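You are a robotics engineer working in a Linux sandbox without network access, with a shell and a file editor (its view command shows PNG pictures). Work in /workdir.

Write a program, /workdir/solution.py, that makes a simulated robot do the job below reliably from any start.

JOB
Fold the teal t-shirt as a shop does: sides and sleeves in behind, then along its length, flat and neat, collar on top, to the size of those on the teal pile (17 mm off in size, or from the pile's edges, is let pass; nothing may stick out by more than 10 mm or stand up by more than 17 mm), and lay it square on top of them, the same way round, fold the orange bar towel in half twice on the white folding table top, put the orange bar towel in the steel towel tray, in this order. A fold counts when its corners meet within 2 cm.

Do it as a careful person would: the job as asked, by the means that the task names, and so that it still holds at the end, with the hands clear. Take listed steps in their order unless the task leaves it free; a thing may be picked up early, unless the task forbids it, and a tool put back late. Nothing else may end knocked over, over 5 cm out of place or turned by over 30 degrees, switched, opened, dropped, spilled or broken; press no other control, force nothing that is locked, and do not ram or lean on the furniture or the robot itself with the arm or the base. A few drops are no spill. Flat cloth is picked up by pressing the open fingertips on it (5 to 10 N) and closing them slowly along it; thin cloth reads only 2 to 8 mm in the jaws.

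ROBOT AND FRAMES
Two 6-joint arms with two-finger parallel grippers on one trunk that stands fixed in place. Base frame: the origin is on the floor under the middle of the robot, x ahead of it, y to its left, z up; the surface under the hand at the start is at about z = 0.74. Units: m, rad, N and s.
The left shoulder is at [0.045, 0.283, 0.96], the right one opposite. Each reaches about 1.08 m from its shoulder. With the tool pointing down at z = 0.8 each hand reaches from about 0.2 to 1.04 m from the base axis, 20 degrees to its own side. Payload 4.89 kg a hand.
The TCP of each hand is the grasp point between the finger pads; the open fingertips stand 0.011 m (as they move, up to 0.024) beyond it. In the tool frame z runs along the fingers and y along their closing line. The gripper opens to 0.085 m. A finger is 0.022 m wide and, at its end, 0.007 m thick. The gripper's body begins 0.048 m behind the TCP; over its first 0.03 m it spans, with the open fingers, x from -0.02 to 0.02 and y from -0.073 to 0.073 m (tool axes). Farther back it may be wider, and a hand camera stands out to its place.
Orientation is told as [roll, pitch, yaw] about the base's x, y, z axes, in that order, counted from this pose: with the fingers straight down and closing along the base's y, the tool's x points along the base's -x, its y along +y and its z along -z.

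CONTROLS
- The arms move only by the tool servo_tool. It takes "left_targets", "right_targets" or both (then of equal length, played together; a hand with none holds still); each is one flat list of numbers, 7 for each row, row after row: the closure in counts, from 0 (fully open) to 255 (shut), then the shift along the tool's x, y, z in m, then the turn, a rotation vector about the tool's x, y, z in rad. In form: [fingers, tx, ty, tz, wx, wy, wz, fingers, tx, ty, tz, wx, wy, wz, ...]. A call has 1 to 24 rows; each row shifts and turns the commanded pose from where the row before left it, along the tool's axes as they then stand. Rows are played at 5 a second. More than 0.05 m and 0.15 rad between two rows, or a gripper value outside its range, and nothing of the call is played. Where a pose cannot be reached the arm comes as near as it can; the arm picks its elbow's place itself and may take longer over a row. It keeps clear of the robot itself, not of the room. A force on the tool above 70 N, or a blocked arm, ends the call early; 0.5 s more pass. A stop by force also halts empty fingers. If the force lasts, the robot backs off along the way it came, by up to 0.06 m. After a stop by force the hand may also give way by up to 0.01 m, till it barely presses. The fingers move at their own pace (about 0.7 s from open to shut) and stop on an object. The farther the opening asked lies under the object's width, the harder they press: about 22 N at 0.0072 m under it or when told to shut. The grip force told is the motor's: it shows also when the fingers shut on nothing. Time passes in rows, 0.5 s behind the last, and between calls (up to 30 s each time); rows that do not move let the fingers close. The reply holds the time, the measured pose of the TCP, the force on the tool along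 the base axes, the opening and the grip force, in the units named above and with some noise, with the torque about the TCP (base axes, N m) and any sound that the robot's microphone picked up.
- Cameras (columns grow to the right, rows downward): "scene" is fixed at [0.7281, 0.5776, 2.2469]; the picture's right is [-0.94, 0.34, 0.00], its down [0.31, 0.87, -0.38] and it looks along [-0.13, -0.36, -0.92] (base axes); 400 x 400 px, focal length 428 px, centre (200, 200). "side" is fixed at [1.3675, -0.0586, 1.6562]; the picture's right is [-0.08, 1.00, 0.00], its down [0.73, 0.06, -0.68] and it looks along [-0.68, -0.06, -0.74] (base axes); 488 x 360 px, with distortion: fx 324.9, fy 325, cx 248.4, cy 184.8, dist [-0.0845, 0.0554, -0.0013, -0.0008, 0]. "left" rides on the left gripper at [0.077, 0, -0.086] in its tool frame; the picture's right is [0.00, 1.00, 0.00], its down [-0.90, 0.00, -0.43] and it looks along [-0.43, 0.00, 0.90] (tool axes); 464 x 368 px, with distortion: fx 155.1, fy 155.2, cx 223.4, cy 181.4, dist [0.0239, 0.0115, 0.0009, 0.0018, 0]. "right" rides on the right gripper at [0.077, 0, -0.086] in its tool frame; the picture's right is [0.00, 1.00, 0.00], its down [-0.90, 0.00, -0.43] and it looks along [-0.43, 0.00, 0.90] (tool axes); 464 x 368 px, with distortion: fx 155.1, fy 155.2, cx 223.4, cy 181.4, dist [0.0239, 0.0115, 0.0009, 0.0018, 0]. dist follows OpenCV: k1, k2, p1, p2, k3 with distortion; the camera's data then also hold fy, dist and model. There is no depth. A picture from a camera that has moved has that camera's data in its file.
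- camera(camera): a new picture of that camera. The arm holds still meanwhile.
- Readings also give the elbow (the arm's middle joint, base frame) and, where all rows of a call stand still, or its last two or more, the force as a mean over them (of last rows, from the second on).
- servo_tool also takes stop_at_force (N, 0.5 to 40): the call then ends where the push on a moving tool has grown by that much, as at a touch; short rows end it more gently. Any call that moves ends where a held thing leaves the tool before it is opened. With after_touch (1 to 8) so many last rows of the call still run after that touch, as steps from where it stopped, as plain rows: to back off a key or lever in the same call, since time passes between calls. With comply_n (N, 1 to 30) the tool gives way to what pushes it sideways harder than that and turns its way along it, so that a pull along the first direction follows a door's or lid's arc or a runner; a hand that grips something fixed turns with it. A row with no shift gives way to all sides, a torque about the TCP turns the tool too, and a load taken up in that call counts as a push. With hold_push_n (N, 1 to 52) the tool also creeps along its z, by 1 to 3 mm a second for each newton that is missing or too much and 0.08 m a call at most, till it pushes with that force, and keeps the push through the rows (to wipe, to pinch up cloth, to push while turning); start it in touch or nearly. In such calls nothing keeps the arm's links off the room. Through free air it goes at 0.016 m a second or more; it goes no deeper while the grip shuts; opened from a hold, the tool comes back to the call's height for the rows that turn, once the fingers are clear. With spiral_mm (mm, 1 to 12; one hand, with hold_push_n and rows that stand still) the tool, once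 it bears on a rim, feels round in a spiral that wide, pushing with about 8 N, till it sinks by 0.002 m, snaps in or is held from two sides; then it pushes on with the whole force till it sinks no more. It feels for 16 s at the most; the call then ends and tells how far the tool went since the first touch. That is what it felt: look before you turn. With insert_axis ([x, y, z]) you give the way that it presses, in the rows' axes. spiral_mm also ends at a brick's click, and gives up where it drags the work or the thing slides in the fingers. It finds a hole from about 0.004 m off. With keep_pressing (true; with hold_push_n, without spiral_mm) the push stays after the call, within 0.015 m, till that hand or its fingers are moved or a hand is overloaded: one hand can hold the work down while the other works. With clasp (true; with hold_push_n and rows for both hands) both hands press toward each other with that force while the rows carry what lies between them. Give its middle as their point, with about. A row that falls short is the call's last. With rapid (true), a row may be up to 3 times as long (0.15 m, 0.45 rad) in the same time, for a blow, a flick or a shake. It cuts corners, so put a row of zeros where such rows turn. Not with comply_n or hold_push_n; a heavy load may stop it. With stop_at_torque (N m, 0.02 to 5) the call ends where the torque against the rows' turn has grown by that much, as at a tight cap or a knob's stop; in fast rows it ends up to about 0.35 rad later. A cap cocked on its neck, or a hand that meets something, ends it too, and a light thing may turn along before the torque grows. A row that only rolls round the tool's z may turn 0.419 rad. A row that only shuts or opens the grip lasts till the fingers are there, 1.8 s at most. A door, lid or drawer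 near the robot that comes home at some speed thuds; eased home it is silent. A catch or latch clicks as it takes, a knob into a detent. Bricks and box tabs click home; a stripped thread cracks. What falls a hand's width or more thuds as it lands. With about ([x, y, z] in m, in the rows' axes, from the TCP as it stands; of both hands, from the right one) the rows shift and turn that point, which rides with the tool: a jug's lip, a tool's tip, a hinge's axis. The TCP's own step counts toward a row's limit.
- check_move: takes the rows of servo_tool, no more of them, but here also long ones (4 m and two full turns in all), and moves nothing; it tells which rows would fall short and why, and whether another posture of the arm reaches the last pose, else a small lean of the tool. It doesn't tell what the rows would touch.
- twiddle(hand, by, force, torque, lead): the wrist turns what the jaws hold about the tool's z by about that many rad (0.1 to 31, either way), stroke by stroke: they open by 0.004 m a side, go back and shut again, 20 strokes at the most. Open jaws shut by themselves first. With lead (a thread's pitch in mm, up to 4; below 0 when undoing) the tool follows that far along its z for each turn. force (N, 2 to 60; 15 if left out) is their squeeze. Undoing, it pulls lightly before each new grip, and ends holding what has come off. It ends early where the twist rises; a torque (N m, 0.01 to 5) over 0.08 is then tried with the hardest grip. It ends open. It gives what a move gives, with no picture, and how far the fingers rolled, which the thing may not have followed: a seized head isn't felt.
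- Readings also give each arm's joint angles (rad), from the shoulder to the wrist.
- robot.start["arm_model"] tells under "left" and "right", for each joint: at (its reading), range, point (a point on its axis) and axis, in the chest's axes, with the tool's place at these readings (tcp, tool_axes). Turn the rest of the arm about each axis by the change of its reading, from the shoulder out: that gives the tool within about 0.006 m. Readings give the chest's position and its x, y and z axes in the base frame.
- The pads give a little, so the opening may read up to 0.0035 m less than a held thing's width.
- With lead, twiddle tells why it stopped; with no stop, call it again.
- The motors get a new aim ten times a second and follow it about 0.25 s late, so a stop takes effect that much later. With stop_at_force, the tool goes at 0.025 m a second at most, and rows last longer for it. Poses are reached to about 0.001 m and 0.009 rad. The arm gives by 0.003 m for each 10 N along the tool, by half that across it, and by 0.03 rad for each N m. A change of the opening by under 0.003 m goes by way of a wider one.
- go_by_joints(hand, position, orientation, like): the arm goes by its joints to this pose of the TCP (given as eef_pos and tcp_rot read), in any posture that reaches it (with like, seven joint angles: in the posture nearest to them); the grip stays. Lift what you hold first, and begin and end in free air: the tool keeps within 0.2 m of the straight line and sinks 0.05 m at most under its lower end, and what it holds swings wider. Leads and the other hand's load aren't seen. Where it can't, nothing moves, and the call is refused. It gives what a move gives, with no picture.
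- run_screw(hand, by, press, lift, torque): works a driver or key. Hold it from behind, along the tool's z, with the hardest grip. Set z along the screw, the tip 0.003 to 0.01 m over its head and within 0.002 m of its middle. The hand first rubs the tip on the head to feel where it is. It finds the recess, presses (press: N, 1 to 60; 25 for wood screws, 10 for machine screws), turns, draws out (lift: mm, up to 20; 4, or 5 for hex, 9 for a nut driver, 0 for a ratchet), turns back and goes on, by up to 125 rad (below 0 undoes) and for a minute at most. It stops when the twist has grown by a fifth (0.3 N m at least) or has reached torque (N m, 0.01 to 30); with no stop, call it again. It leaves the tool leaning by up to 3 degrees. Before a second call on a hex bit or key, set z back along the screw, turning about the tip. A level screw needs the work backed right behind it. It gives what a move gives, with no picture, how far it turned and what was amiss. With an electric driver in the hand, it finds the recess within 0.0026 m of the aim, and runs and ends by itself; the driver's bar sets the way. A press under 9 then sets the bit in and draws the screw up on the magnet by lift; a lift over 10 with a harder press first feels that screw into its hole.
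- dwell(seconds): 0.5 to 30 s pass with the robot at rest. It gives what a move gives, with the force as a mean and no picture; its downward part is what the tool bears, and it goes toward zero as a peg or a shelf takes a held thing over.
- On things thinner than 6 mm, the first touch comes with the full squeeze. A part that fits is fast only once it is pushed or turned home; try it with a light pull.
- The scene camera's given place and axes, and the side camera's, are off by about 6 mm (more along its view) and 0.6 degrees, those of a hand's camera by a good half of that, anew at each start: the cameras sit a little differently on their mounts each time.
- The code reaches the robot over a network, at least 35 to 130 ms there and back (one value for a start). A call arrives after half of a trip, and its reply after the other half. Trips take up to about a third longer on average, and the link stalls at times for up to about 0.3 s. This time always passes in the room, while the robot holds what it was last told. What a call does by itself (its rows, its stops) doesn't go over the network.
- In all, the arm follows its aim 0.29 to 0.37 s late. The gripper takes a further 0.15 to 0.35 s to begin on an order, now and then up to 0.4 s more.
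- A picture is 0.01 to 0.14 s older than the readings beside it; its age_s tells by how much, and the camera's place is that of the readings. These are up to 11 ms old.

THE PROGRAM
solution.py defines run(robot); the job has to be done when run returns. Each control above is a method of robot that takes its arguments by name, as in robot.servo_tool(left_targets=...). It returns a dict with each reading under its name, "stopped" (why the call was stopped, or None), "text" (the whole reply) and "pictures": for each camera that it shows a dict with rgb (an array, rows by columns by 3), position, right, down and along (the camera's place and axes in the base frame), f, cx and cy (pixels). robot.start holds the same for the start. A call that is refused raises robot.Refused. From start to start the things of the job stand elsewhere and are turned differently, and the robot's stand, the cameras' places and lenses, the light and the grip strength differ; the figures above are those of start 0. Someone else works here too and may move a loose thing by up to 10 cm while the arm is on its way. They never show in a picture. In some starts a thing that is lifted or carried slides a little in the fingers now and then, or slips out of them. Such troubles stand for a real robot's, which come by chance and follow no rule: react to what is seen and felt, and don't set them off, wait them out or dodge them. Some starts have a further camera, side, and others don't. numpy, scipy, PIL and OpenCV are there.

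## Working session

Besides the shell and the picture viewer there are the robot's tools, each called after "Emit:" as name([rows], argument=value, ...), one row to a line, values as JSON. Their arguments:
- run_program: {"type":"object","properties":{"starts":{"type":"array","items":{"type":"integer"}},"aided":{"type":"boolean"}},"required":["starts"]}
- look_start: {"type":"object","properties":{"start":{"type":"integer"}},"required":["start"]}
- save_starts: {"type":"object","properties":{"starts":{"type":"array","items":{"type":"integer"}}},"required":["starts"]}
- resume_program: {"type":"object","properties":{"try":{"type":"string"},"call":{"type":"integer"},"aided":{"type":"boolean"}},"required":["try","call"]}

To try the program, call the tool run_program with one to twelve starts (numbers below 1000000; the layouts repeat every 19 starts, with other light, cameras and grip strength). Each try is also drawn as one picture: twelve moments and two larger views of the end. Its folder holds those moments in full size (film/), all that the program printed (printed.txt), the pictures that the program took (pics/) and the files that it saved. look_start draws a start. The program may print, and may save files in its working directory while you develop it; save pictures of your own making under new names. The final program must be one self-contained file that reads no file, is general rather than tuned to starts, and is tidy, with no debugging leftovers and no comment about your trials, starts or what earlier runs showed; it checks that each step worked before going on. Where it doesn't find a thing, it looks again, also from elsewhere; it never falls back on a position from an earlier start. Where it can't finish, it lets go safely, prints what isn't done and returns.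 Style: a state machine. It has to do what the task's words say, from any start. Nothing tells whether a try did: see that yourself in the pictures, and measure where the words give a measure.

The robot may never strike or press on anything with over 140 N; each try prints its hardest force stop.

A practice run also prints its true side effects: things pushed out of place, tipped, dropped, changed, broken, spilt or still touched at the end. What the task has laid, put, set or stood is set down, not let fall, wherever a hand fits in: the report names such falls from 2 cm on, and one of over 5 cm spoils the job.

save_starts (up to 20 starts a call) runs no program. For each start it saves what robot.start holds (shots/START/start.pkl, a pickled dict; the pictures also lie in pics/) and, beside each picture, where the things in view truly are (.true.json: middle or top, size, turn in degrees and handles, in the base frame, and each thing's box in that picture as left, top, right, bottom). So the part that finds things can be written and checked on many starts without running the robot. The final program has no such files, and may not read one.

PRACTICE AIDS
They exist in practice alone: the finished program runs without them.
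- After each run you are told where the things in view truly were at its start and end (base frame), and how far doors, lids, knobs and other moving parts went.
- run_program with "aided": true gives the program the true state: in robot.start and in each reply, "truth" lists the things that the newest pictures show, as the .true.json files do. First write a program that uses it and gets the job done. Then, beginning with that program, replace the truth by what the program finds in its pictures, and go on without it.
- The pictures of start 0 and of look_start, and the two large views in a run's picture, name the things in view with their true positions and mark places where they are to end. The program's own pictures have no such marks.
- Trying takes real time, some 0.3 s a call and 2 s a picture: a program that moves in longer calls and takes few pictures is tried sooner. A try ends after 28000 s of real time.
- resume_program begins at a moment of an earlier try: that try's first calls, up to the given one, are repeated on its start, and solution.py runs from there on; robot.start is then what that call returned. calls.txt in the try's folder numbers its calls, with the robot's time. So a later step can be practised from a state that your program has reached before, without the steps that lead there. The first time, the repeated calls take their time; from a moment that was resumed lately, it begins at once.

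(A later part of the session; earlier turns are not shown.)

```bash
cd /workdir; ls runs | tail -13; cat dev/vw.py; cat dev/sk.py; cat dev/lg.sh
```

```text
024_start7
025_start19
025_start20
025_start22
025_start23
025_start24
025_start26
025_start27
025_start30
025_start31
025_start32
025_start34
025_start36
"""vw.py RUN starts what [out]: what = list of (STATE, k[, j]) -> k-th look logged in that state; drawn from above"""
import sys,glob,re; sys.path.insert(0,'dev')
from tmpl import *
def looks_by_height(run,s):
    import runpy
    global GG
    GG=globals().get('GG') or runpy.run_path('/tmp/cur.py')
    F=[f for f in sorted(glob.glob(f'runs/{run}_start{s}/pics/*.png')) if '/000_' not in f]; J=[json.load(open(f[:-3]+'json')) for f in F]
    tray=np.array(truth(s%19)['towel tray']['top'][:2]); out=[]; i=0
    while i<len(F)-1:
        a,b=J[i],J[i+1]; z=a['position'][2]
        if F[i][-8:]!=F[i+1][-8:] or abs(z-b['position'][2])>0.03 or np.dot(a['right'],b['right'])>-0.7: i+=1; continue
        c=(np.array(a['position'][:2])+b['position'][:2])/2
        name=min({'FIND_THINGS':1.265,'FOLD_FIRST_SIDE':1.164,'FOLD_SECOND_SIDE':1.043,'pile':1.061,'STACK':1.076,'SLIDE_TOWEL':1.122,'FOLD_TOWEL_ONCE':1.022,'FOLD_TOWEL_TWICE':0.993,'tray':1.054}.items(),key=lambda kv:abs(kv[1]-max(z,b['position'][2])))[0]
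        l=dict(state='INSPECT',prev=name,files=(F[i],F[i+1]),fit=None)
        if name=='STACK' and np.linalg.norm(c-truth(s%19)['folded teal t-shirt']['centre'][:2])<0.08: l.update(state='INSPECT_STACK')
        if name=='FOLD_TOWEL_TWICE' and np.linalg.norm(c-tray)<0.1: l.update(state='INSPECT_TRAY',prev='LAY_TOWEL')
        elif name in('FOLD_TOWEL_TWICE','FOLD_TOWEL_ONCE','FOLD_SECOND_SIDE','SLIDE_TOWEL'):
            shirt='SIDE' in name
            shape=GG['shirt_shape'](GG['FOLDED_SIDE'],GG['FOLDED_SIDE']) if shirt else GG['box_shape'](GG['TOWEL_SIZE']*((0.5,0.5) if 'TWICE' in name else (1,0.5)))
            try:
                B=[min(GG['TopView']([load(f)],c,0.34,0.744,0.002).blobs('teal' if shirt else 'orange'),key=lambda b:np.linalg.norm(b.centre-c)) for f in l['files']]
                m=np.mean([b.centre for b in B],0); f=GG['best_fit'](np.vstack([b.points[::2]-b.centre+m for b in B]),shape,np.radians([0,180] if shirt else [0,90]))
                l.update(fit=(f.origin,f.angle),size=np.ptp(f.local,axis=0))
            except ValueError: pass
        out.append(l); i+=2
    return out
import functools,os
@functools.cache
def looks(run,s):
    if not os.path.exists(f'runs/{run}_start{s}/log.txt'): return looks_by_height(run,s)
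    L=open(f'runs/{run}_start{s}/log.txt').read().split('\n'); F=[f for f in sorted(glob.glob(f'runs/{run}_start{s}/pics/*.png')) if '/000_' not in f]
    out=[]; prev=state=None
    for i,l in enumerate(L):
        if re.match(r'^[A-Z_]+ t=',l): prev,state=state,l.split()[0]
        if l.strip().startswith('pics'):
            a,b=map(int,l.split()[1:3]); fit=next((x for x in L[i+1:i+3] if x.strip().startswith('fit')),None)
            if fit: m=re.match(r'\s*fit \[(.*?)\] (\S+)',fit); fit=(np.array(m[1].split(),float),np.radians(float(m[2])))
            out.append(dict(state=state,prev=prev,files=(F[a],F[b]),fit=fit))
    return out
def tile(run,s,name,k,j=0,res=0.001):
    T=truth(s%19); LL=[l for l in looks(run,s) if l['state']==name or (l['prev']==name and l['state'].startswith('INSPECT'))]
    if name in ('INSPECT_STACK','INSPECT_TRAY'): LL=[l for l in LL if l['state']==name]
    size={'INSPECT_STACK':(0.15,0.13),'INSPECT_TRAY':(0.15,0.13),'FOLD_TOWEL_TWICE':(0.12,0.1),'FOLD_TOWEL_ONCE':(0.19,0.1),'SLIDE_TOWEL':(0.19,0.16),'FOLD_FIRST_SIDE':(0.25,0.28),'FIND_THINGS':(0.25,0.28)}.get(name,(0.25,0.13))
    try: l=LL[k]
    except IndexError: return np.zeros((len(np.arange(size[0],-size[0],-res)),len(np.arange(-size[1],size[1],res)),3),np.uint8)
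    box=None; z=0.745
    if name=='INSPECT_STACK': p=T['folded teal t-shirt']; c=p['centre'][:2]; a=np.radians(p['yaw']+90); box=(0.1145,0.0945); z=0.796
    elif name=='INSPECT_TRAY': p=T['towel tray']; c=p['top'][:2]; a=np.radians(p['yaw'])
    elif l['fit'] is None: c=np.array(load(l['files'][0])['position'][:2]); a=0
    else:
        c,a=l['fit']
        if 'TOWEL' not in name: c=c+0.22*np.array([np.cos(a),np.sin(a)])
    u=np.array([np.cos(a),np.sin(a)])
    im,ok=warp(load(l['files'][j]),np.array(c),u,-size[0],size[0],size[1],z,res); im=np.ascontiguousarray(im.clip(0,255).astype(np.uint8))
    if box:
        q=lambda s,t:(int((t+size[1])/res),int((size[0]-s)/res)); cv2.rectangle(im,q(box[0],-box[1]),q(-box[0],box[1]),(255,0,0),1)
    cv2.putText(im,str(s),(4,16),0,0.6,(255,0,0),2); return im
if __name__=='__main__':
    run=sys.argv[1]; S=eval(sys.argv[2]); rows=[]; per=int(sys.argv[4]) if len(sys.argv)>4 else 6
    for w in sys.argv[3].split(','):
        p=w.split(':'); ims=[tile(run,s,p[0],int(p[1]) if len(p)>1 else 0,int(p[2]) if len(p)>2 else 0,float(p[3]) if len(p)>3 else 0.001) for s in S]
        while len(ims)%per: ims.append(ims[0]*0)
        rows+=[np.hstack(ims[i:i+per]) for i in range(0,len(ims),per)]
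    W=max(r.shape[1] for r in rows); save('dev/o.png',np.vstack([np.pad(r,((0,0),(0,W-r.shape[1]),(0,0))) for r in rows]))
"""sk.py RUN starts: pose of the print and outline of each stack in the true pile's frame (mm; +right = near-hand side)"""
import sys; sys.path.insert(0,'dev')
from vw import *
def measure(run,s,k=-1):
    T=truth(s%19); LL=[l for l in looks(run,s) if 'STACK' in l['state'] and l['state']!='STACK_SHIRT']
    if not LL: return None
    p=T['folded teal t-shirt']; c=np.array(p['centre'][:2]); a=np.radians(p['yaw']+90); u=np.array([np.cos(a),np.sin(a)]); res=0.0005; R=[]; ims=[]
    for f in LL[k]['files']:
        im,ok=warp(load(f),c,u,-0.16,0.16,0.14,0.797,res); im=im.clip(0,255); ims.append(im)
        w=np.median(im.reshape(-1,3)[im.reshape(-1,3).min(1)>=np.percentile(im.min(2),85)],axis=0); n=im/w
        t=cv2.GaussianBlur((n[...,1]-n[...,0])/(n[...,1]+n[...,0]+0.08),(0,0),1.5); m=(t>0.4*np.median(t[t>0.17])).astype(np.uint8)
        C=max(cv2.findContours(m,cv2.RETR_EXTERNAL,cv2.CHAIN_APPROX_NONE)[0],key=cv2.contourArea); full=cv2.drawContours(m*0,[C],-1,1,-1)
        g=n[...,0]*cv2.erode(full,np.ones((41,41),np.uint8)); hi=np.percentile(g[g>0],99.5); lo=np.median(g[g>0]); L=g>(0.45*hi+0.55*lo)
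        ys,xs=np.nonzero(L); X=xs*res-0.14; Y=0.16-ys*res
        cx,cy=X.mean(),Y.mean()
        best=max(np.radians(np.arange(-12,12,0.25)),key=lambda th:(np.histogram((Y-cy)*np.cos(th)+(X-cx)*np.sin(th),bins=np.arange(-.08,.08,.001))[0]**2).sum())
        P=C[:,0]; PX=P[:,0]*res-0.14; PY=0.16-P[:,1]*res
        def side(y0,y1): q=PX[(PY>y0)&(PY<y1)]; return q.min(),q.max()
        e=np.percentile(PY,3)
        R.append([cx,cy,np.degrees(best)/1000,*side(0.03,0.1),*side(e+0.015,e+0.04),PY.min(),PY.max()])
    return 1000*np.mean(R,0),ims
if __name__=='__main__':
    for run,S in zip(sys.argv[1::2],sys.argv[2::2]):
        for s in eval(S):
            r=measure(run,s)
            if r is None: continue
            r=r[0]; L=open(f'runs/{run}_start{s}/log.txt').read() if os.path.exists(f'runs/{run}_start{s}/log.txt') else ''; sl=re.findall(r'slope early (\S+) short (\S+)',L); tz=re.findall(r'TRUTH teal.* (0\.\d+)\n',L)
            print(run,'%4d L%2d'%(s,s%19),'print x%5.1f y%5.1f cw%5.1f | collar %4.0f %4.0f w%4.0f c%4.0f| fold %4.0f %4.0f w%4.0f c%4.0f| len %4.0f %4.0f %4.0f'%(*r[:5],r[4]-r[3],(r[4]+r[3])/2,*r[5:7],r[6]-r[5],(r[6]+r[5])/2,*r[7:],r[8]-r[7]),*(sl[-1] if sl else ''),*tz[-1:],L.split('\n')[0][:90] if run>'013' else '')
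#!/bin/bash
# usage: lg.sh RUN START : compact log
sed -e 's/\[[^]]*\] w/w/g' -e 's/ real=[0-9]*//' runs/$1_start$2/log.txt | grep -v "gathered\|pics \|TRUTH folded\|TRUTH steel" | cut -c1-${3:-170}
```

```bash
cd /workdir; for s in 20 23 26 27 19 22 24 31 36 32 34 30; do echo "== $s"; f=$(find runs/025_start$s -name log.txt | head -1); head -1 $f; sed -n '/LIFT_STRIP/,$p' $f | grep -E "TRUTH|STACK|stack|nudged|TROUBLE|CUT|END" | cut -c1-200; done
```

```text
== 20
{'order': 'SPS', 'NEAT_SIDE': 0.083}
   TRUTH folded [0.581, -0.372, 0.771] -100.0 
   TRUTH folded [0.577, -0.384, 0.75] -103.0 
INSPECT_STACK t=152.7
   TRUTH teal t [0.567, -0.368, 0.797] [[0.694, -0.3, 0.792], [0.489, -0.276, 0.798], [0.457, -0.435, 0.798], [0.662, -0.477, 0.793]] 0.825
   TRUTH folded [0.581, -0.372, 0.771] -100.0 
   TRUTH folded [0.577, -0.384, 0.75] -103.0 
   stack [-0.111 -0.101] [0.113 0.095]
SQUARE_STACK t=165.4
   nudged 6 t=193.0 real=3135  | r [0.679, -0.267, 0.866, 1.396, 0.002, -0.002] w20.1 f0 Fz-0.2
   nudged 7 t=217.8 real=3381  | r [0.637, -0.506, 0.867, 1.397, -0.0, -0.002] w20.1 f0 Fz-0.6
INSPECT_STACK t=217.8
   TRUTH teal t [0.568, -0.358, 0.796] [[0.694, -0.29, 0.793], [0.488, -0.267, 0.798], [0.457, -0.425, 0.797], [0.663, -0.466, 0.792]] 0.825
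   TRUTH folded [0.581, -0.362, 0.771] -100.0 
   TRUTH folded [0.577, -0.383, 0.75] -102.0 
   stack [-0.112 -0.088] [0.112 0.106]
PAT_STACK t=225.4
INSPECT_STACK t=269.5
   TRUTH teal t [0.565, -0.358, 0.792] [[0.687, -0.282, 0.789], [0.475, -0.262, 0.795], [0.453, -0.425, 0.793], [0.661, -0.468, 0.788]] 0.811
   TRUTH folded [0.581, -0.362, 0.771] -100.0 
   TRUTH folded [0.577, -0.383, 0.75] -102.0 
   stack [-0.122 -0.091] [0.111 0.104]
SQUARE_STACK t=278.0
   nudged 12 t=320.6 real=4468  | r [0.68, -0.259, 0.867, 1.398, -0.0, -0.002] w20.1 f0 Fz-0.3
   nudged 2 t=329.4 real=4517  | r [0.609, -0.489, 0.868, 1.397, -0.0, -0.002] w20.1 f0 Fz0.1
INSPECT_STACK t=329.4
   TRUTH teal t [0.559, -0.355, 0.793] [[0.684, -0.281, 0.791], [0.464, -0.263, 0.795], [0.449, -0.427, 0.793], [0.659, -0.461, 0.787]] 0.812
   TRUTH folded [0.575, -0.359, 0.771] -98.0 
   TRUTH folded [0.574, -0.381, 0.75] -102.0 
   stack [-0.129 -0.085] [0.107 0.109]
END {'shirt': 'the shirt is not folded and on the pile', 'folds': 'the towel is not folded twice', 'tray': 'the towel is not in the tray'} t=340.3 real=4527
== 23
{'order': 'PSP', 'NEAT_SIDE': 0.083}
   TRUTH folded [0.697, 0.438, 0.771] 79.0 
   TRUTH folded [0.7, 0.449, 0.75] 76.0 
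INSPECT_STACK t=172.4
   TRUTH teal t [0.713, 0.434, 0.798] [[0.587, 0.373, 0.79], [0.79, 0.339, 0.801], [0.823, 0.493, 0.794], [0.627, 0.543, 0.783]] 0.827
   TRUTH folded [0.697, 0.438, 0.771] 79.0 
   TRUTH folded [0.7, 0.449, 0.75] 76.0 
   stack [-0.12  -0.099] [0.114 0.094]
PAT_STACK t=184.8
INSPECT_STACK t=229.9
   TRUTH teal t [0.713, 0.433, 0.793] [[0.585, 0.374, 0.788], [0.793, 0.328, 0.796], [0.824, 0.492, 0.784], [0.626, 0.545, 0.787]] 0.811
   TRUTH folded [0.697, 0.438, 0.771] 79.0 
   TRUTH folded [0.7, 0.449, 0.75] 76.0 
   stack [-0.124 -0.099] [0.116 0.093]
SQUARE_STACK t=238.6
   nudged 5 t=258.9 real=4158  | l [0.598, 0.339, 0.87, -1.757, 0.005, -0.003] w19.9 f0 Fz-0.2
   nudged 7 t=284.4 real=4342  | l [0.643, 0.572, 0.867, -1.758, -0.0, -0.0] w19.9 f0 Fz0.7
INSPECT_STACK t=284.4
   TRUTH teal t [0.713, 0.426, 0.793] [[0.585, 0.366, 0.788], [0.794, 0.321, 0.796], [0.825, 0.485, 0.784], [0.634, 0.543, 0.783]] 0.811
   TRUTH folded [0.697, 0.43, 0.771] 79.0 
   TRUTH folded [0.701, 0.447, 0.75] 76.0 
   stack [-0.126 -0.09 ] [0.115 0.101]
PAT_STACK t=291.9
INSPECT_STACK t=337.1
   TRUTH teal t [0.714, 0.426, 0.793] [[0.586, 0.365, 0.787], [0.795, 0.321, 0.796], [0.826, 0.486, 0.783], [0.635, 0.544, 0.785]] 0.81
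   TRUTH folded [0.697, 0.43, 0.771] 79.0 
   TRUTH folded [0.701, 0.447, 0.75] 76.0 
   stack [-0.127 -0.093] [0.114 0.101]
END {'shirt': 'the shirt is not folded and on the pile', 'folds': 'the towel is not folded twice', 'tray': 'the towel is not in the tray'} t=349.2 real=4674
== 26
{'order': 'SPS', 'NEAT_SIDE': 0.088}
   TRUTH folded [0.549, -0.399, 0.771] -81.0 
   TRUTH folded [0.551, -0.402, 0.75] -84.0 
INSPECT_STACK t=149.9
   TRUTH teal t [0.538, -0.399, 0.798] [[0.664, -0.469, 0.792], [0.626, -0.286, 0.785], [0.432, -0.337, 0.807], [0.467, -0.498, 0.791]] 0.828
   TRUTH folded [0.549, -0.399, 0.771] -81.0 
   TRUTH folded [0.551, -0.402, 0.75] -84.0 
   stack [-0.114 -0.095] [0.115 0.098]
SQUARE_STACK t=162.1
   nudged 4 t=181.6 real=2709  | r [0.61, -0.267, 0.868, 1.721, -0.0, -0.0] w20.4 f0 Fz-0.3
   nudged 3 t=193.1 real=2803  | r [0.645, -0.503, 0.869, 1.721, -0.0, -0.0] w20.4 f0 Fz0.1
INSPECT_STACK t=193.1
   TRUTH teal t [0.537, -0.398, 0.798] [[0.663, -0.467, 0.792], [0.631, -0.293, 0.79], [0.43, -0.337, 0.806], [0.466, -0.497, 0.791]] 0.828
   TRUTH folded [0.547, -0.398, 0.771] -80.0 
   TRUTH folded [0.55, -0.402, 0.75] -84.0 
   stack [-0.115 -0.091] [0.114 0.097]
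PAT_STACK t=200.6
INSPECT_STACK t=244.6
   TRUTH teal t [0.536, -0.398, 0.793] [[0.657, -0.476, 0.787], [0.623, -0.284, 0.782], [0.42, -0.337, 0.792], [0.458, -0.496, 0.8]] 0.811
   TRUTH folded [0.547, -0.398, 0.771] -80.0 
   TRUTH folded [0.55, -0.402, 0.75] -84.0 
   stack [-0.12  -0.096] [0.117 0.1  ]
SQUARE_STACK t=253.0
   nudged 5 t=275.6 real=3863  | r [0.61, -0.267, 0.867, 1.724, -0.002, 0.002] w20.1 f0 Fz-0.5
   nudged 2 t=284.4 real=3947  | r [0.647, -0.506, 0.867, 1.724, -0.002, 0.002] w20.1 f0 Fz-0.3
INSPECT_STACK t=284.4
   TRUTH teal t [0.532, -0.399, 0.793] [[0.661, -0.464, 0.791], [0.625, -0.29, 0.788], [0.415, -0.34, 0.792], [0.457, -0.498, 0.8]] 0.811
   TRUTH folded [0.544, -0.398, 0.771] -79.0 
   TRUTH folded [0.55, -0.404, 0.75] -84.0 
   stack [-0.125 -0.092] [0.114 0.099]
END {'shirt': 'the shirt is not folded and on the pile', 'folds': 'the towel is not folded twice', 'tray': 'the towel is not in the tray'} t=295.1 real=3963
== 27
{'order': 'PSP', 'NEAT_SIDE': 0.088}
   TRUTH folded [0.738, 0.384, 0.771] 106.0 
   TRUTH folded [0.736, 0.386, 0.75] 103.0 
INSPECT_STACK t=160.9
   TRUTH teal t [0.756, 0.384, 0.797] [[0.619, 0.435, 0.787], [0.675, 0.267, 0.787], [0.871, 0.344, 0.791], [0.812, 0.487, 0.812]] 0.836
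   TRUTH folded [0.738, 0.384, 0.771] 106.0 
   TRUTH folded [0.736, 0.386, 0.75] 103.0 
   stack [-0.123 -0.097] [0.119 0.1  ]
PAT_STACK t=172.2
INSPECT_STACK t=215.1
   TRUTH teal t [0.757, 0.385, 0.792] [[0.621, 0.44, 0.788], [0.675, 0.268, 0.787], [0.881, 0.348, 0.795], [0.831, 0.484, 0.786]] 0.812
   TRUTH folded [0.738, 0.384, 0.771] 106.0 
   TRUTH folded [0.736, 0.386, 0.75] 103.0 
   stack [-0.13  -0.098] [0.116 0.099]
SQUARE_STACK t=223.2
   nudged 5 t=240.9 real=3958  | l [0.699, 0.24, 0.869, -1.301, 0.001, 0.003] w20.1 f0 Fz0.5
   nudged 4 t=254.3 real=4109  | l [0.66, 0.485, 0.87, -1.301, 0.001, 0.003] w20.0 f0 Fz-0.2
INSPECT_STACK t=254.3
   TRUTH teal t [0.759, 0.381, 0.793] [[0.622, 0.435, 0.787], [0.677, 0.267, 0.786], [0.883, 0.345, 0.795], [0.832, 0.481, 0.786]] 0.813
   TRUTH folded [0.74, 0.379, 0.771] 106.0 
   TRUTH folded [0.736, 0.385, 0.75] 103.0 
   stack [-0.131 -0.091] [0.117 0.103]
PAT_STACK t=261.6
INSPECT_STACK t=304.5
   TRUTH teal t [0.76, 0.382, 0.792] [[0.623, 0.436, 0.788], [0.68, 0.265, 0.786], [0.885, 0.346, 0.793], [0.831, 0.484, 0.794]] 0.81
   TRUTH folded [0.74, 0.379, 0.771] 106.0 
   TRUTH folded [0.736, 0.385, 0.75] 103.0 
   stack [-0.132 -0.092] [0.115 0.104]
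END {'shirt': 'the shirt is not folded and on the pile', 'folds': 'the towel is not folded twice', 'tray': 'the towel is not in the tray'} t=315.8 real=4598
== 19
{'order': 'SPS', 'NEAT_SIDE': 0.083}
   TRUTH folded [0.741, 0.411, 0.771] 119.0 
   TRUTH folded [0.738, 0.423, 0.75] 116.0 
INSPECT_STACK t=150.6
   TRUTH teal t [0.75, 0.412, 0.798] [[0.608, 0.444, 0.792], [0.696, 0.289, 0.785], [0.87, 0.386, 0.807], [0.789, 0.527, 0.803]] 0.833
   TRUTH folded [0.741, 0.411, 0.771] 119.0 
   TRUTH folded [0.738, 0.423, 0.75] 116.0 
   stack [-0.109 -0.094] [0.119 0.099]
SQUARE_STACK t=162.2
   nudged 8 t=192.2 real=3288  | l [0.732, 0.268, 0.867, -1.072, -0.001, -0.003] w20.6 f0 Fz0.3
   nudged 5 t=210.2 real=3435  | l [0.617, 0.475, 0.867, -1.072, -0.001, -0.003] w20.6 f0 Fz0.6
INSPECT_STACK t=210.2
   TRUTH teal t [0.755, 0.403, 0.798] [[0.614, 0.438, 0.792], [0.697, 0.281, 0.786], [0.875, 0.375, 0.805], [0.797, 0.517, 0.803]] 0.831
   TRUTH folded [0.746, 0.403, 0.771] 117.0 
   TRUTH folded [0.74, 0.42, 0.75] 115.0 
   stack [-0.111 -0.088] [0.119 0.113]
PAT_STACK t=217.5
INSPECT_STACK t=261.1
   TRUTH teal t [0.757, 0.403, 0.793] [[0.616, 0.445, 0.782], [0.707, 0.275, 0.783], [0.886, 0.379, 0.796], [0.808, 0.518, 0.794]] 0.812
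   TRUTH folded [0.746, 0.403, 0.771] 117.0 
   TRUTH folded [0.74, 0.42, 0.75] 115.0 
   stack [-0.12  -0.088] [0.12  0.109]
SQUARE_STACK t=268.9
   nudged 15 t=319.4 real=4513  | l [0.734, 0.258, 0.869, -1.073, -0.002, -0.001] w20.1 f0 Fz0.2
   nudged 2 t=327.9 real=4549  | l [0.618, 0.472, 0.866, -1.073, -0.002, -0.001] w20.1 f0 Fz-0.2
INSPECT_STACK t=327.9
   TRUTH teal t [0.759, 0.409, 0.793] [[0.614, 0.435, 0.787], [0.707, 0.281, 0.784], [0.889, 0.394, 0.796], [0.803, 0.527, 0.794]] 0.814
   TRUTH folded [0.748, 0.409, 0.771] 121.0 
   TRUTH folded [0.74, 0.424, 0.75] 117.0 
   stack [-0.125 -0.089] [0.118 0.106]
END {'shirt': 'the shirt is not folded and on the pile', 'folds': 'the towel is not folded twice', 'tray': 'the towel is not in the tray'} t=338.4 real=4559
== 22
{'order': 'PSP', 'NEAT_SIDE': 0.083}
   TRUTH folded [0.818, 0.381, 0.771] 91.0 
   TRUTH folded [0.819, 0.389, 0.75] 88.0 
INSPECT_STACK t=162.7
   TRUTH teal t [0.835, 0.381, 0.797] [[0.716, 0.466, 0.787], [0.724, 0.291, 0.79], [0.93, 0.305, 0.8], [0.934, 0.455, 0.806]] 0.831
   TRUTH folded [0.818, 0.381, 0.771] 91.0 
   TRUTH folded [0.819, 0.389, 0.75] 88.0 
   stack [-0.123 -0.1  ] [0.12  0.093]
PAT_STACK t=174.1
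INSPECT_STACK t=218.4
   TRUTH teal t [0.837, 0.381, 0.793] [[0.717, 0.467, 0.79], [0.727, 0.288, 0.791], [0.941, 0.305, 0.796], [0.941, 0.456, 0.785]] 0.812
   TRUTH folded [0.818, 0.381, 0.771] 91.0 
   TRUTH folded [0.819, 0.389, 0.75] 88.0 
   stack [-0.129 -0.099] [0.119 0.092]
SQUARE_STACK t=227.1
   nudged 5 t=242.2 real=3447  | l [0.745, 0.26, 0.87, -1.548, -0.0, -0.0] w20.5 f0 Fz-0.1
   nudged 8 t=268.7 real=3724  | l [0.74, 0.498, 0.868, -1.548, -0.0, -0.0] w20.5 f0 Fz0.7
INSPECT_STACK t=268.7
   TRUTH teal t [0.838, 0.37, 0.793] [[0.719, 0.457, 0.789], [0.727, 0.279, 0.79], [0.941, 0.294, 0.796], [0.942, 0.445, 0.785]] 0.812
   TRUTH folded [0.82, 0.369, 0.771] 91.0 
   TRUTH folded [0.82, 0.386, 0.75] 88.0 
   stack [-0.13  -0.087] [0.118 0.102]
PAT_STACK t=278.1
INSPECT_STACK t=322.4
   TRUTH teal t [0.839, 0.37, 0.792] [[0.722, 0.457, 0.79], [0.729, 0.279, 0.791], [0.943, 0.293, 0.793], [0.944, 0.444, 0.792]] 0.811
   TRUTH folded [0.82, 0.369, 0.771] 91.0 
   TRUTH folded [0.82, 0.386, 0.75] 88.0 
   stack [-0.132 -0.088] [0.116 0.103]
END {'shirt': 'the shirt is not folded and on the pile', 'folds': 'the towel is not folded twice', 'tray': 'the towel is not in the tray'} t=334.4 real=4436
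== 24
{'order': 'SPS', 'NEAT_SIDE': 0.088}
   TRUTH folded [0.569, -0.418, 0.771] -104.0 
   TRUTH folded [0.565, -0.428, 0.75] -106.0 
INSPECT_STACK t=146.9
   TRUTH teal t [0.561, -0.414, 0.798] [[0.685, -0.345, 0.789], [0.487, -0.317, 0.799], [0.448, -0.474, 0.797], [0.639, -0.538, 0.789]] 0.827
   TRUTH folded [0.569, -0.418, 0.771] -104.0 
   TRUTH folded [0.565, -0.428, 0.75] -106.0 
   stack [-0.109 -0.099] [0.114 0.099]
SQUARE_STACK t=158.8
   nudged 4 t=177.7 real=2561  | r [0.673, -0.317, 0.867, 1.337, 0.002, -0.0] w19.6 f0 Fz-0.5
   nudged 3 t=190.3 real=2668  | r [0.616, -0.554, 0.867, 1.337, 0.002, -0.0] w19.6 f0 Fz-0.2
INSPECT_STACK t=190.3
   TRUTH teal t [0.561, -0.411, 0.797] [[0.684, -0.344, 0.787], [0.485, -0.316, 0.799], [0.448, -0.473, 0.797], [0.639, -0.532, 0.786]] 0.827
   TRUTH folded [0.569, -0.415, 0.771] -103.0 
   TRUTH folded [0.565, -0.427, 0.75] -106.0 
   stack [-0.111 -0.093] [0.115 0.1  ]
PAT_STACK t=197.7
INSPECT_STACK t=241.2
   TRUTH teal t [0.559, -0.411, 0.793] [[0.684, -0.341, 0.788], [0.476, -0.314, 0.797], [0.446, -0.473, 0.784], [0.641, -0.533, 0.791]] 0.813
   TRUTH folded [0.569, -0.415, 0.771] -103.0 
   TRUTH folded [0.565, -0.427, 0.75] -106.0 
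   stack [-0.118 -0.093] [0.116 0.1  ]
SQUARE_STACK t=249.6
   nudged 5 t=267.7 real=3745  | r [0.673, -0.316, 0.867, 1.331, -0.002, -0.001] w19.4 f0 Fz0.2
   nudged 3 t=279.2 real=3877  | r [0.617, -0.55, 0.867, 1.332, -0.002, -0.001] w19.4 f0 Fz0.0
INSPECT_STACK t=279.2
   TRUTH teal t [0.557, -0.411, 0.793] [[0.68, -0.34, 0.788], [0.473, -0.315, 0.797], [0.445, -0.473, 0.784], [0.641, -0.531, 0.789]] 0.813
   TRUTH folded [0.567, -0.415, 0.771] -102.0 
   TRUTH folded [0.564, -0.428, 0.75] -106.0 
   stack [-0.119 -0.091] [0.116 0.099]
END {'shirt': 'the shirt is not folded and on the pile', 'folds': 'the towel is not folded twice', 'tray': 'the towel is not in the tray'} t=290.1 real=3892
== 31
{'order': 'PSP', 'NEAT_SIDE': 0.088}
   TRUTH folded [0.732, 0.397, 0.771] 88.0 
   TRUTH folded [0.733, 0.407, 0.75] 86.0 
INSPECT_STACK t=155.0
   TRUTH teal t [0.747, 0.398, 0.797] [[0.628, 0.494, 0.785], [0.63, 0.312, 0.788], [0.838, 0.319, 0.794], [0.845, 0.465, 0.803]] 0.833
   TRUTH folded [0.732, 0.397, 0.771] 88.0 
   TRUTH folded [0.733, 0.407, 0.75] 86.0 
   stack [-0.113 -0.107] [0.12  0.091]
PAT_STACK t=167.3
INSPECT_STACK t=211.3
   TRUTH teal t [0.749, 0.397, 0.792] [[0.629, 0.493, 0.789], [0.629, 0.313, 0.788], [0.851, 0.315, 0.797], [0.856, 0.463, 0.793]] 0.809
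   TRUTH folded [0.732, 0.397, 0.771] 88.0 
   TRUTH folded [0.733, 0.407, 0.75] 86.0 
   stack [-0.123 -0.106] [0.122 0.089]
SQUARE_STACK t=219.8
   nudged 8 t=250.1 real=4131  | l [0.658, 0.526, 0.868, -1.602, -0.003, 0.003] w19.7 f0 Fz-0.2
INSPECT_STACK t=250.1
   TRUTH teal t [0.749, 0.387, 0.792] [[0.628, 0.481, 0.79], [0.631, 0.301, 0.788], [0.853, 0.307, 0.797], [0.855, 0.455, 0.793]] 0.809
   TRUTH folded [0.732, 0.388, 0.771] 89.0 
   TRUTH folded [0.733, 0.405, 0.75] 86.0 
   stack [-0.124 -0.093] [0.122 0.1  ]
PAT_STACK t=257.6
INSPECT_STACK t=301.7
   TRUTH teal t [0.751, 0.387, 0.792] [[0.637, 0.485, 0.785], [0.632, 0.3, 0.788], [0.856, 0.305, 0.794], [0.858, 0.454, 0.791]] 0.809
   TRUTH folded [0.732, 0.388, 0.771] 89.0 
   TRUTH folded [0.733, 0.405, 0.75] 86.0 
   stack [-0.126 -0.095] [0.119 0.102]
END {'shirt': 'the shirt is not folded and on the pile', 'folds': 'the towel is not folded twice', 'tray': 'the towel is not in the tray'} t=313.6 real=4543
== 36
{'order': 'SPS', 'NEAT_SIDE': 0.083}
   TRUTH folded [0.813, 0.322, 0.771] 91.0 
   TRUTH folded [0.814, 0.33, 0.75] 88.0 
INSPECT_STACK t=165.6
   TRUTH teal t [0.829, 0.32, 0.798] [[0.712, 0.409, 0.785], [0.729, 0.225, 0.783], [0.924, 0.246, 0.799], [0.912, 0.4, 0.794]] 0.829
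   TRUTH folded [0.813, 0.322, 0.771] 91.0 
   TRUTH folded [0.814, 0.33, 0.75] 88.0 
   stack [-0.123 -0.094] [0.122 0.097]
SQUARE_STACK t=177.9
   nudged 8 t=210.3 real=2704  | l [0.736, 0.202, 0.868, -1.545, -0.002, -0.004] w19.5 f0 Fz-0.7
   nudged 5 t=229.0 real=2820  | l [0.73, 0.435, 0.867, -1.545, -0.002, -0.004] w19.5 f0 Fz0.1
INSPECT_STACK t=229.0
   TRUTH teal t [0.829, 0.308, 0.798] [[0.713, 0.398, 0.785], [0.721, 0.221, 0.786], [0.924, 0.232, 0.799], [0.914, 0.387, 0.794]] 0.829
   TRUTH folded [0.813, 0.311, 0.771] 90.0 
   TRUTH folded [0.814, 0.326, 0.75] 88.0 
   stack [-0.124 -0.087] [0.121 0.11 ]
PAT_STACK t=236.6
INSPECT_STACK t=281.3
   TRUTH teal t [0.831, 0.308, 0.793] [[0.719, 0.401, 0.792], [0.725, 0.216, 0.784], [0.933, 0.23, 0.797], [0.916, 0.385, 0.787]] 0.814
   TRUTH folded [0.813, 0.311, 0.771] 90.0 
   TRUTH folded [0.814, 0.326, 0.75] 88.0 
   stack [-0.129 -0.087] [0.118 0.108]
SQUARE_STACK t=290.1
   nudged 15 t=341.4 real=4150  | l [0.735, 0.188, 0.867, -1.55, -0.002, 0.005] w20.5 f0 Fz0.2
   nudged 2 t=350.4 real=4219  | l [0.733, 0.43, 0.867, -1.55, -0.002, -0.0] w20.5 f0 Fz-0.7
INSPECT_STACK t=350.4
   TRUTH teal t [0.839, 0.312, 0.793] [[0.721, 0.398, 0.793], [0.738, 0.216, 0.783], [0.945, 0.241, 0.797], [0.919, 0.394, 0.787]] 0.813
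   TRUTH folded [0.82, 0.315, 0.771] 94.0 
   TRUTH folded [0.816, 0.33, 0.75] 88.0 
   stack [-0.14 -0.09] [0.114 0.105]
END {'shirt': 'the shirt is not folded and on the pile', 'folds': 'the towel is not folded twice', 'tray': 'the towel is not in the tray'} t=363.2 real=4235
== 32
{'order': 'PSP', 'NEAT_SIDE': 0.083}
   TRUTH folded [0.76, 0.492, 0.771] 90.0 
   TRUTH folded [0.761, 0.501, 0.75] 87.0 
INSPECT_STACK t=151.6
   TRUTH teal t [0.772, 0.486, 0.797] [[0.654, 0.569, 0.788], [0.666, 0.398, 0.79], [0.867, 0.417, 0.792], [0.849, 0.575, 0.792]] 0.829
   TRUTH folded [0.76, 0.492, 0.771] 90.0 
   TRUTH folded [0.761, 0.501, 0.75] 87.0 
   stack [-0.115 -0.09 ] [0.119 0.101]
PAT_STACK t=163.3
INSPECT_STACK t=207.7
   TRUTH teal t [0.774, 0.486, 0.793] [[0.656, 0.567, 0.79], [0.667, 0.398, 0.794], [0.881, 0.416, 0.788], [0.874, 0.567, 0.798]] 0.813
   TRUTH folded [0.76, 0.492, 0.771] 90.0 
   TRUTH folded [0.761, 0.501, 0.75] 87.0 
   stack [-0.119 -0.089] [0.117 0.102]
SQUARE_STACK t=216.3
   nudged 9 t=250.1 real=3411  | l [0.681, 0.367, 0.867, -1.571, 0.002, -0.001] w19.5 f0 Fz0.7
   nudged 4 t=263.6 real=3519  | l [0.682, 0.603, 0.867, -1.571, 0.002, -0.001] w19.5 f0 Fz-0.1
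INSPECT_STACK t=263.6
   TRUTH teal t [0.777, 0.478, 0.793] [[0.663, 0.564, 0.786], [0.672, 0.388, 0.792], [0.885, 0.41, 0.788], [0.875, 0.562, 0.798]] 0.812
   TRUTH folded [0.762, 0.484, 0.771] 91.0 
   TRUTH folded [0.762, 0.501, 0.75] 87.0 
   stack [-0.123 -0.088] [0.116 0.109]
PAT_STACK t=271.0
INSPECT_STACK t=315.1
   TRUTH teal t [0.778, 0.478, 0.792] [[0.664, 0.564, 0.787], [0.674, 0.388, 0.793], [0.886, 0.41, 0.787], [0.871, 0.569, 0.795]] 0.812
   TRUTH folded [0.762, 0.484, 0.771] 91.0 
   TRUTH folded [0.762, 0.501, 0.75] 87.0 
   stack [-0.125 -0.087] [0.115 0.112]
END {'shirt': 'the shirt is not folded and on the pile', 'folds': 'the towel is not folded twice', 'tray': 'the towel is not in the tray'} t=327.0 real=4311
== 34
{'order': 'SPS', 'NEAT_SIDE': 0.088}
   TRUTH folded [0.817, 0.343, 0.771] 89.0 
   TRUTH folded [0.819, 0.353, 0.75] 86.0 
INSPECT_STACK t=158.1
   TRUTH teal t [0.833, 0.345, 0.797] [[0.715, 0.435, 0.786], [0.717, 0.263, 0.788], [0.923, 0.268, 0.799], [0.925, 0.417, 0.795]] 0.834
   TRUTH folded [0.817, 0.343, 0.771] 89.0 
   TRUTH folded [0.819, 0.353, 0.75] 86.0 
   stack [-0.115 -0.105] [0.119 0.095]
SQUARE_STACK t=169.3
   nudged 3 t=184.7 real=2811  | l [0.766, 0.224, 0.868, -1.594, -0.002, -0.002] w20.3 f0 Fz-0.7
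   nudged 8 t=211.2 real=3107  | l [0.741, 0.469, 0.868, -1.594, -0.002, -0.002] w20.3 f0 Fz0.2
INSPECT_STACK t=211.2
   TRUTH teal t [0.833, 0.34, 0.797] [[0.713, 0.427, 0.786], [0.719, 0.255, 0.788], [0.925, 0.265, 0.799], [0.924, 0.414, 0.795]] 0.834
   TRUTH folded [0.818, 0.337, 0.771] 90.0 
   TRUTH folded [0.819, 0.352, 0.75] 86.0 
   stack [-0.117 -0.095] [0.119 0.1  ]
PAT_STACK t=218.6
INSPECT_STACK t=262.4
   TRUTH teal t [0.835, 0.34, 0.792] [[0.716, 0.428, 0.783], [0.727, 0.247, 0.784], [0.938, 0.256, 0.799], [0.939, 0.405, 0.79]] 0.814
   TRUTH folded [0.818, 0.337, 0.771] 90.0 
   TRUTH folded [0.819, 0.352, 0.75] 86.0 
   stack [-0.128 -0.097] [0.118 0.1  ]
SQUARE_STACK t=270.9
   nudged 6 t=295.7 real=4176  | l [0.736, 0.219, 0.865, -1.592, -0.002, 0.002] w19.4 f0 Fz0.0
   nudged 4 t=309.0 real=4305  | l [0.741, 0.462, 0.866, -1.592, -0.002, 0.002] w19.4 f0 Fz-0.4
INSPECT_STACK t=309.0
   TRUTH teal t [0.837, 0.339, 0.793] [[0.73, 0.245, 0.785], [0.941, 0.256, 0.799], [0.941, 0.405, 0.79], [0.716, 0.426, 0.785]] 0.814
   TRUTH folded [0.82, 0.337, 0.771] 90.0 
   TRUTH folded [0.82, 0.355, 0.75] 86.0 
   stack [-0.131 -0.095] [0.117 0.1  ]
END {'shirt': 'the shirt is not folded and on the pile', 'folds': 'the towel is not folded twice', 'tray': 'the towel is not in the tray'} t=321.4 real=4318
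== 30
{'order': 'PSP', 'NEAT_SIDE': 0.083}
   TRUTH folded [0.801, 0.272, 0.771] 87.0 
   TRUTH folded [0.803, 0.283, 0.75] 85.0 
INSPECT_STACK t=159.5
   TRUTH teal t [0.815, 0.267, 0.797] [[0.69, 0.345, 0.793], [0.712, 0.17, 0.778], [0.912, 0.192, 0.792], [0.916, 0.341, 0.8]] 0.83
   TRUTH folded [0.801, 0.272, 0.771] 87.0 
   TRUTH folded [0.803, 0.283, 0.75] 85.0 
   stack [-0.114 -0.091] [0.122 0.103]
PAT_STACK t=172.8
INSPECT_STACK t=216.4
   TRUTH teal t [0.816, 0.266, 0.792] [[0.699, 0.353, 0.791], [0.709, 0.17, 0.772], [0.922, 0.192, 0.793], [0.925, 0.341, 0.796]] 0.808
   TRUTH folded [0.801, 0.272, 0.771] 87.0 
   TRUTH folded [0.803, 0.283, 0.75] 85.0 
   stack [-0.125 -0.093] [0.121 0.101]
SQUARE_STACK t=224.8
   nudged 9 t=257.6 real=3694  | l [0.718, 0.148, 0.866, -1.608, 0.002, 0.004] w19.4 f0 Fz0.7
   nudged 5 t=272.7 real=3845  | l [0.729, 0.391, 0.868, -1.608, 0.0, 0.002] w19.4 f0 Fz0.1
INSPECT_STACK t=272.7
   TRUTH teal t [0.815, 0.254, 0.793] [[0.7, 0.344, 0.791], [0.708, 0.161, 0.773], [0.919, 0.175, 0.793], [0.927, 0.325, 0.796]] 0.809
   TRUTH folded [0.8, 0.26, 0.771] 86.0 
   TRUTH folded [0.803, 0.281, 0.75] 84.0 
   stack [-0.123 -0.086] [0.122 0.11 ]
PAT_STACK t=279.9
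INSPECT_STACK t=323.6
   TRUTH teal t [0.817, 0.253, 0.792] [[0.701, 0.34, 0.793], [0.709, 0.159, 0.773], [0.921, 0.175, 0.789], [0.929, 0.324, 0.794]] 0.807
   TRUTH folded [0.8, 0.26, 0.771] 86.0 
   TRUTH folded [0.803, 0.281, 0.75] 84.0 
   stack [-0.123 -0.086] [0.119 0.113]
END {'shirt': 'the shirt is not folded and on the pile', 'folds': 'the towel is not folded twice', 'tray': 'the towel is not in the tray'} t=335.2 real=4503
```

```bash
cd /workdir; python dev/vw.py 025 "[20,23,26,27,19,22]" INSPECT_STACK:0:0:0.0008,INSPECT_STACK:1:0:0.0008,INSPECT_STACK:2:0:0.0008 6; cp dev/o.png dev/o0.png;  python dev/vw.py 025 "[24,31,36,32,34,30]" INSPECT_STACK:0:0:0.0008,INSPECT_STACK:1:0:0.0008,INSPECT_STACK:2:0:0.0008 6; cp dev/o.png dev/o1.png
```

```text
(no output)
```

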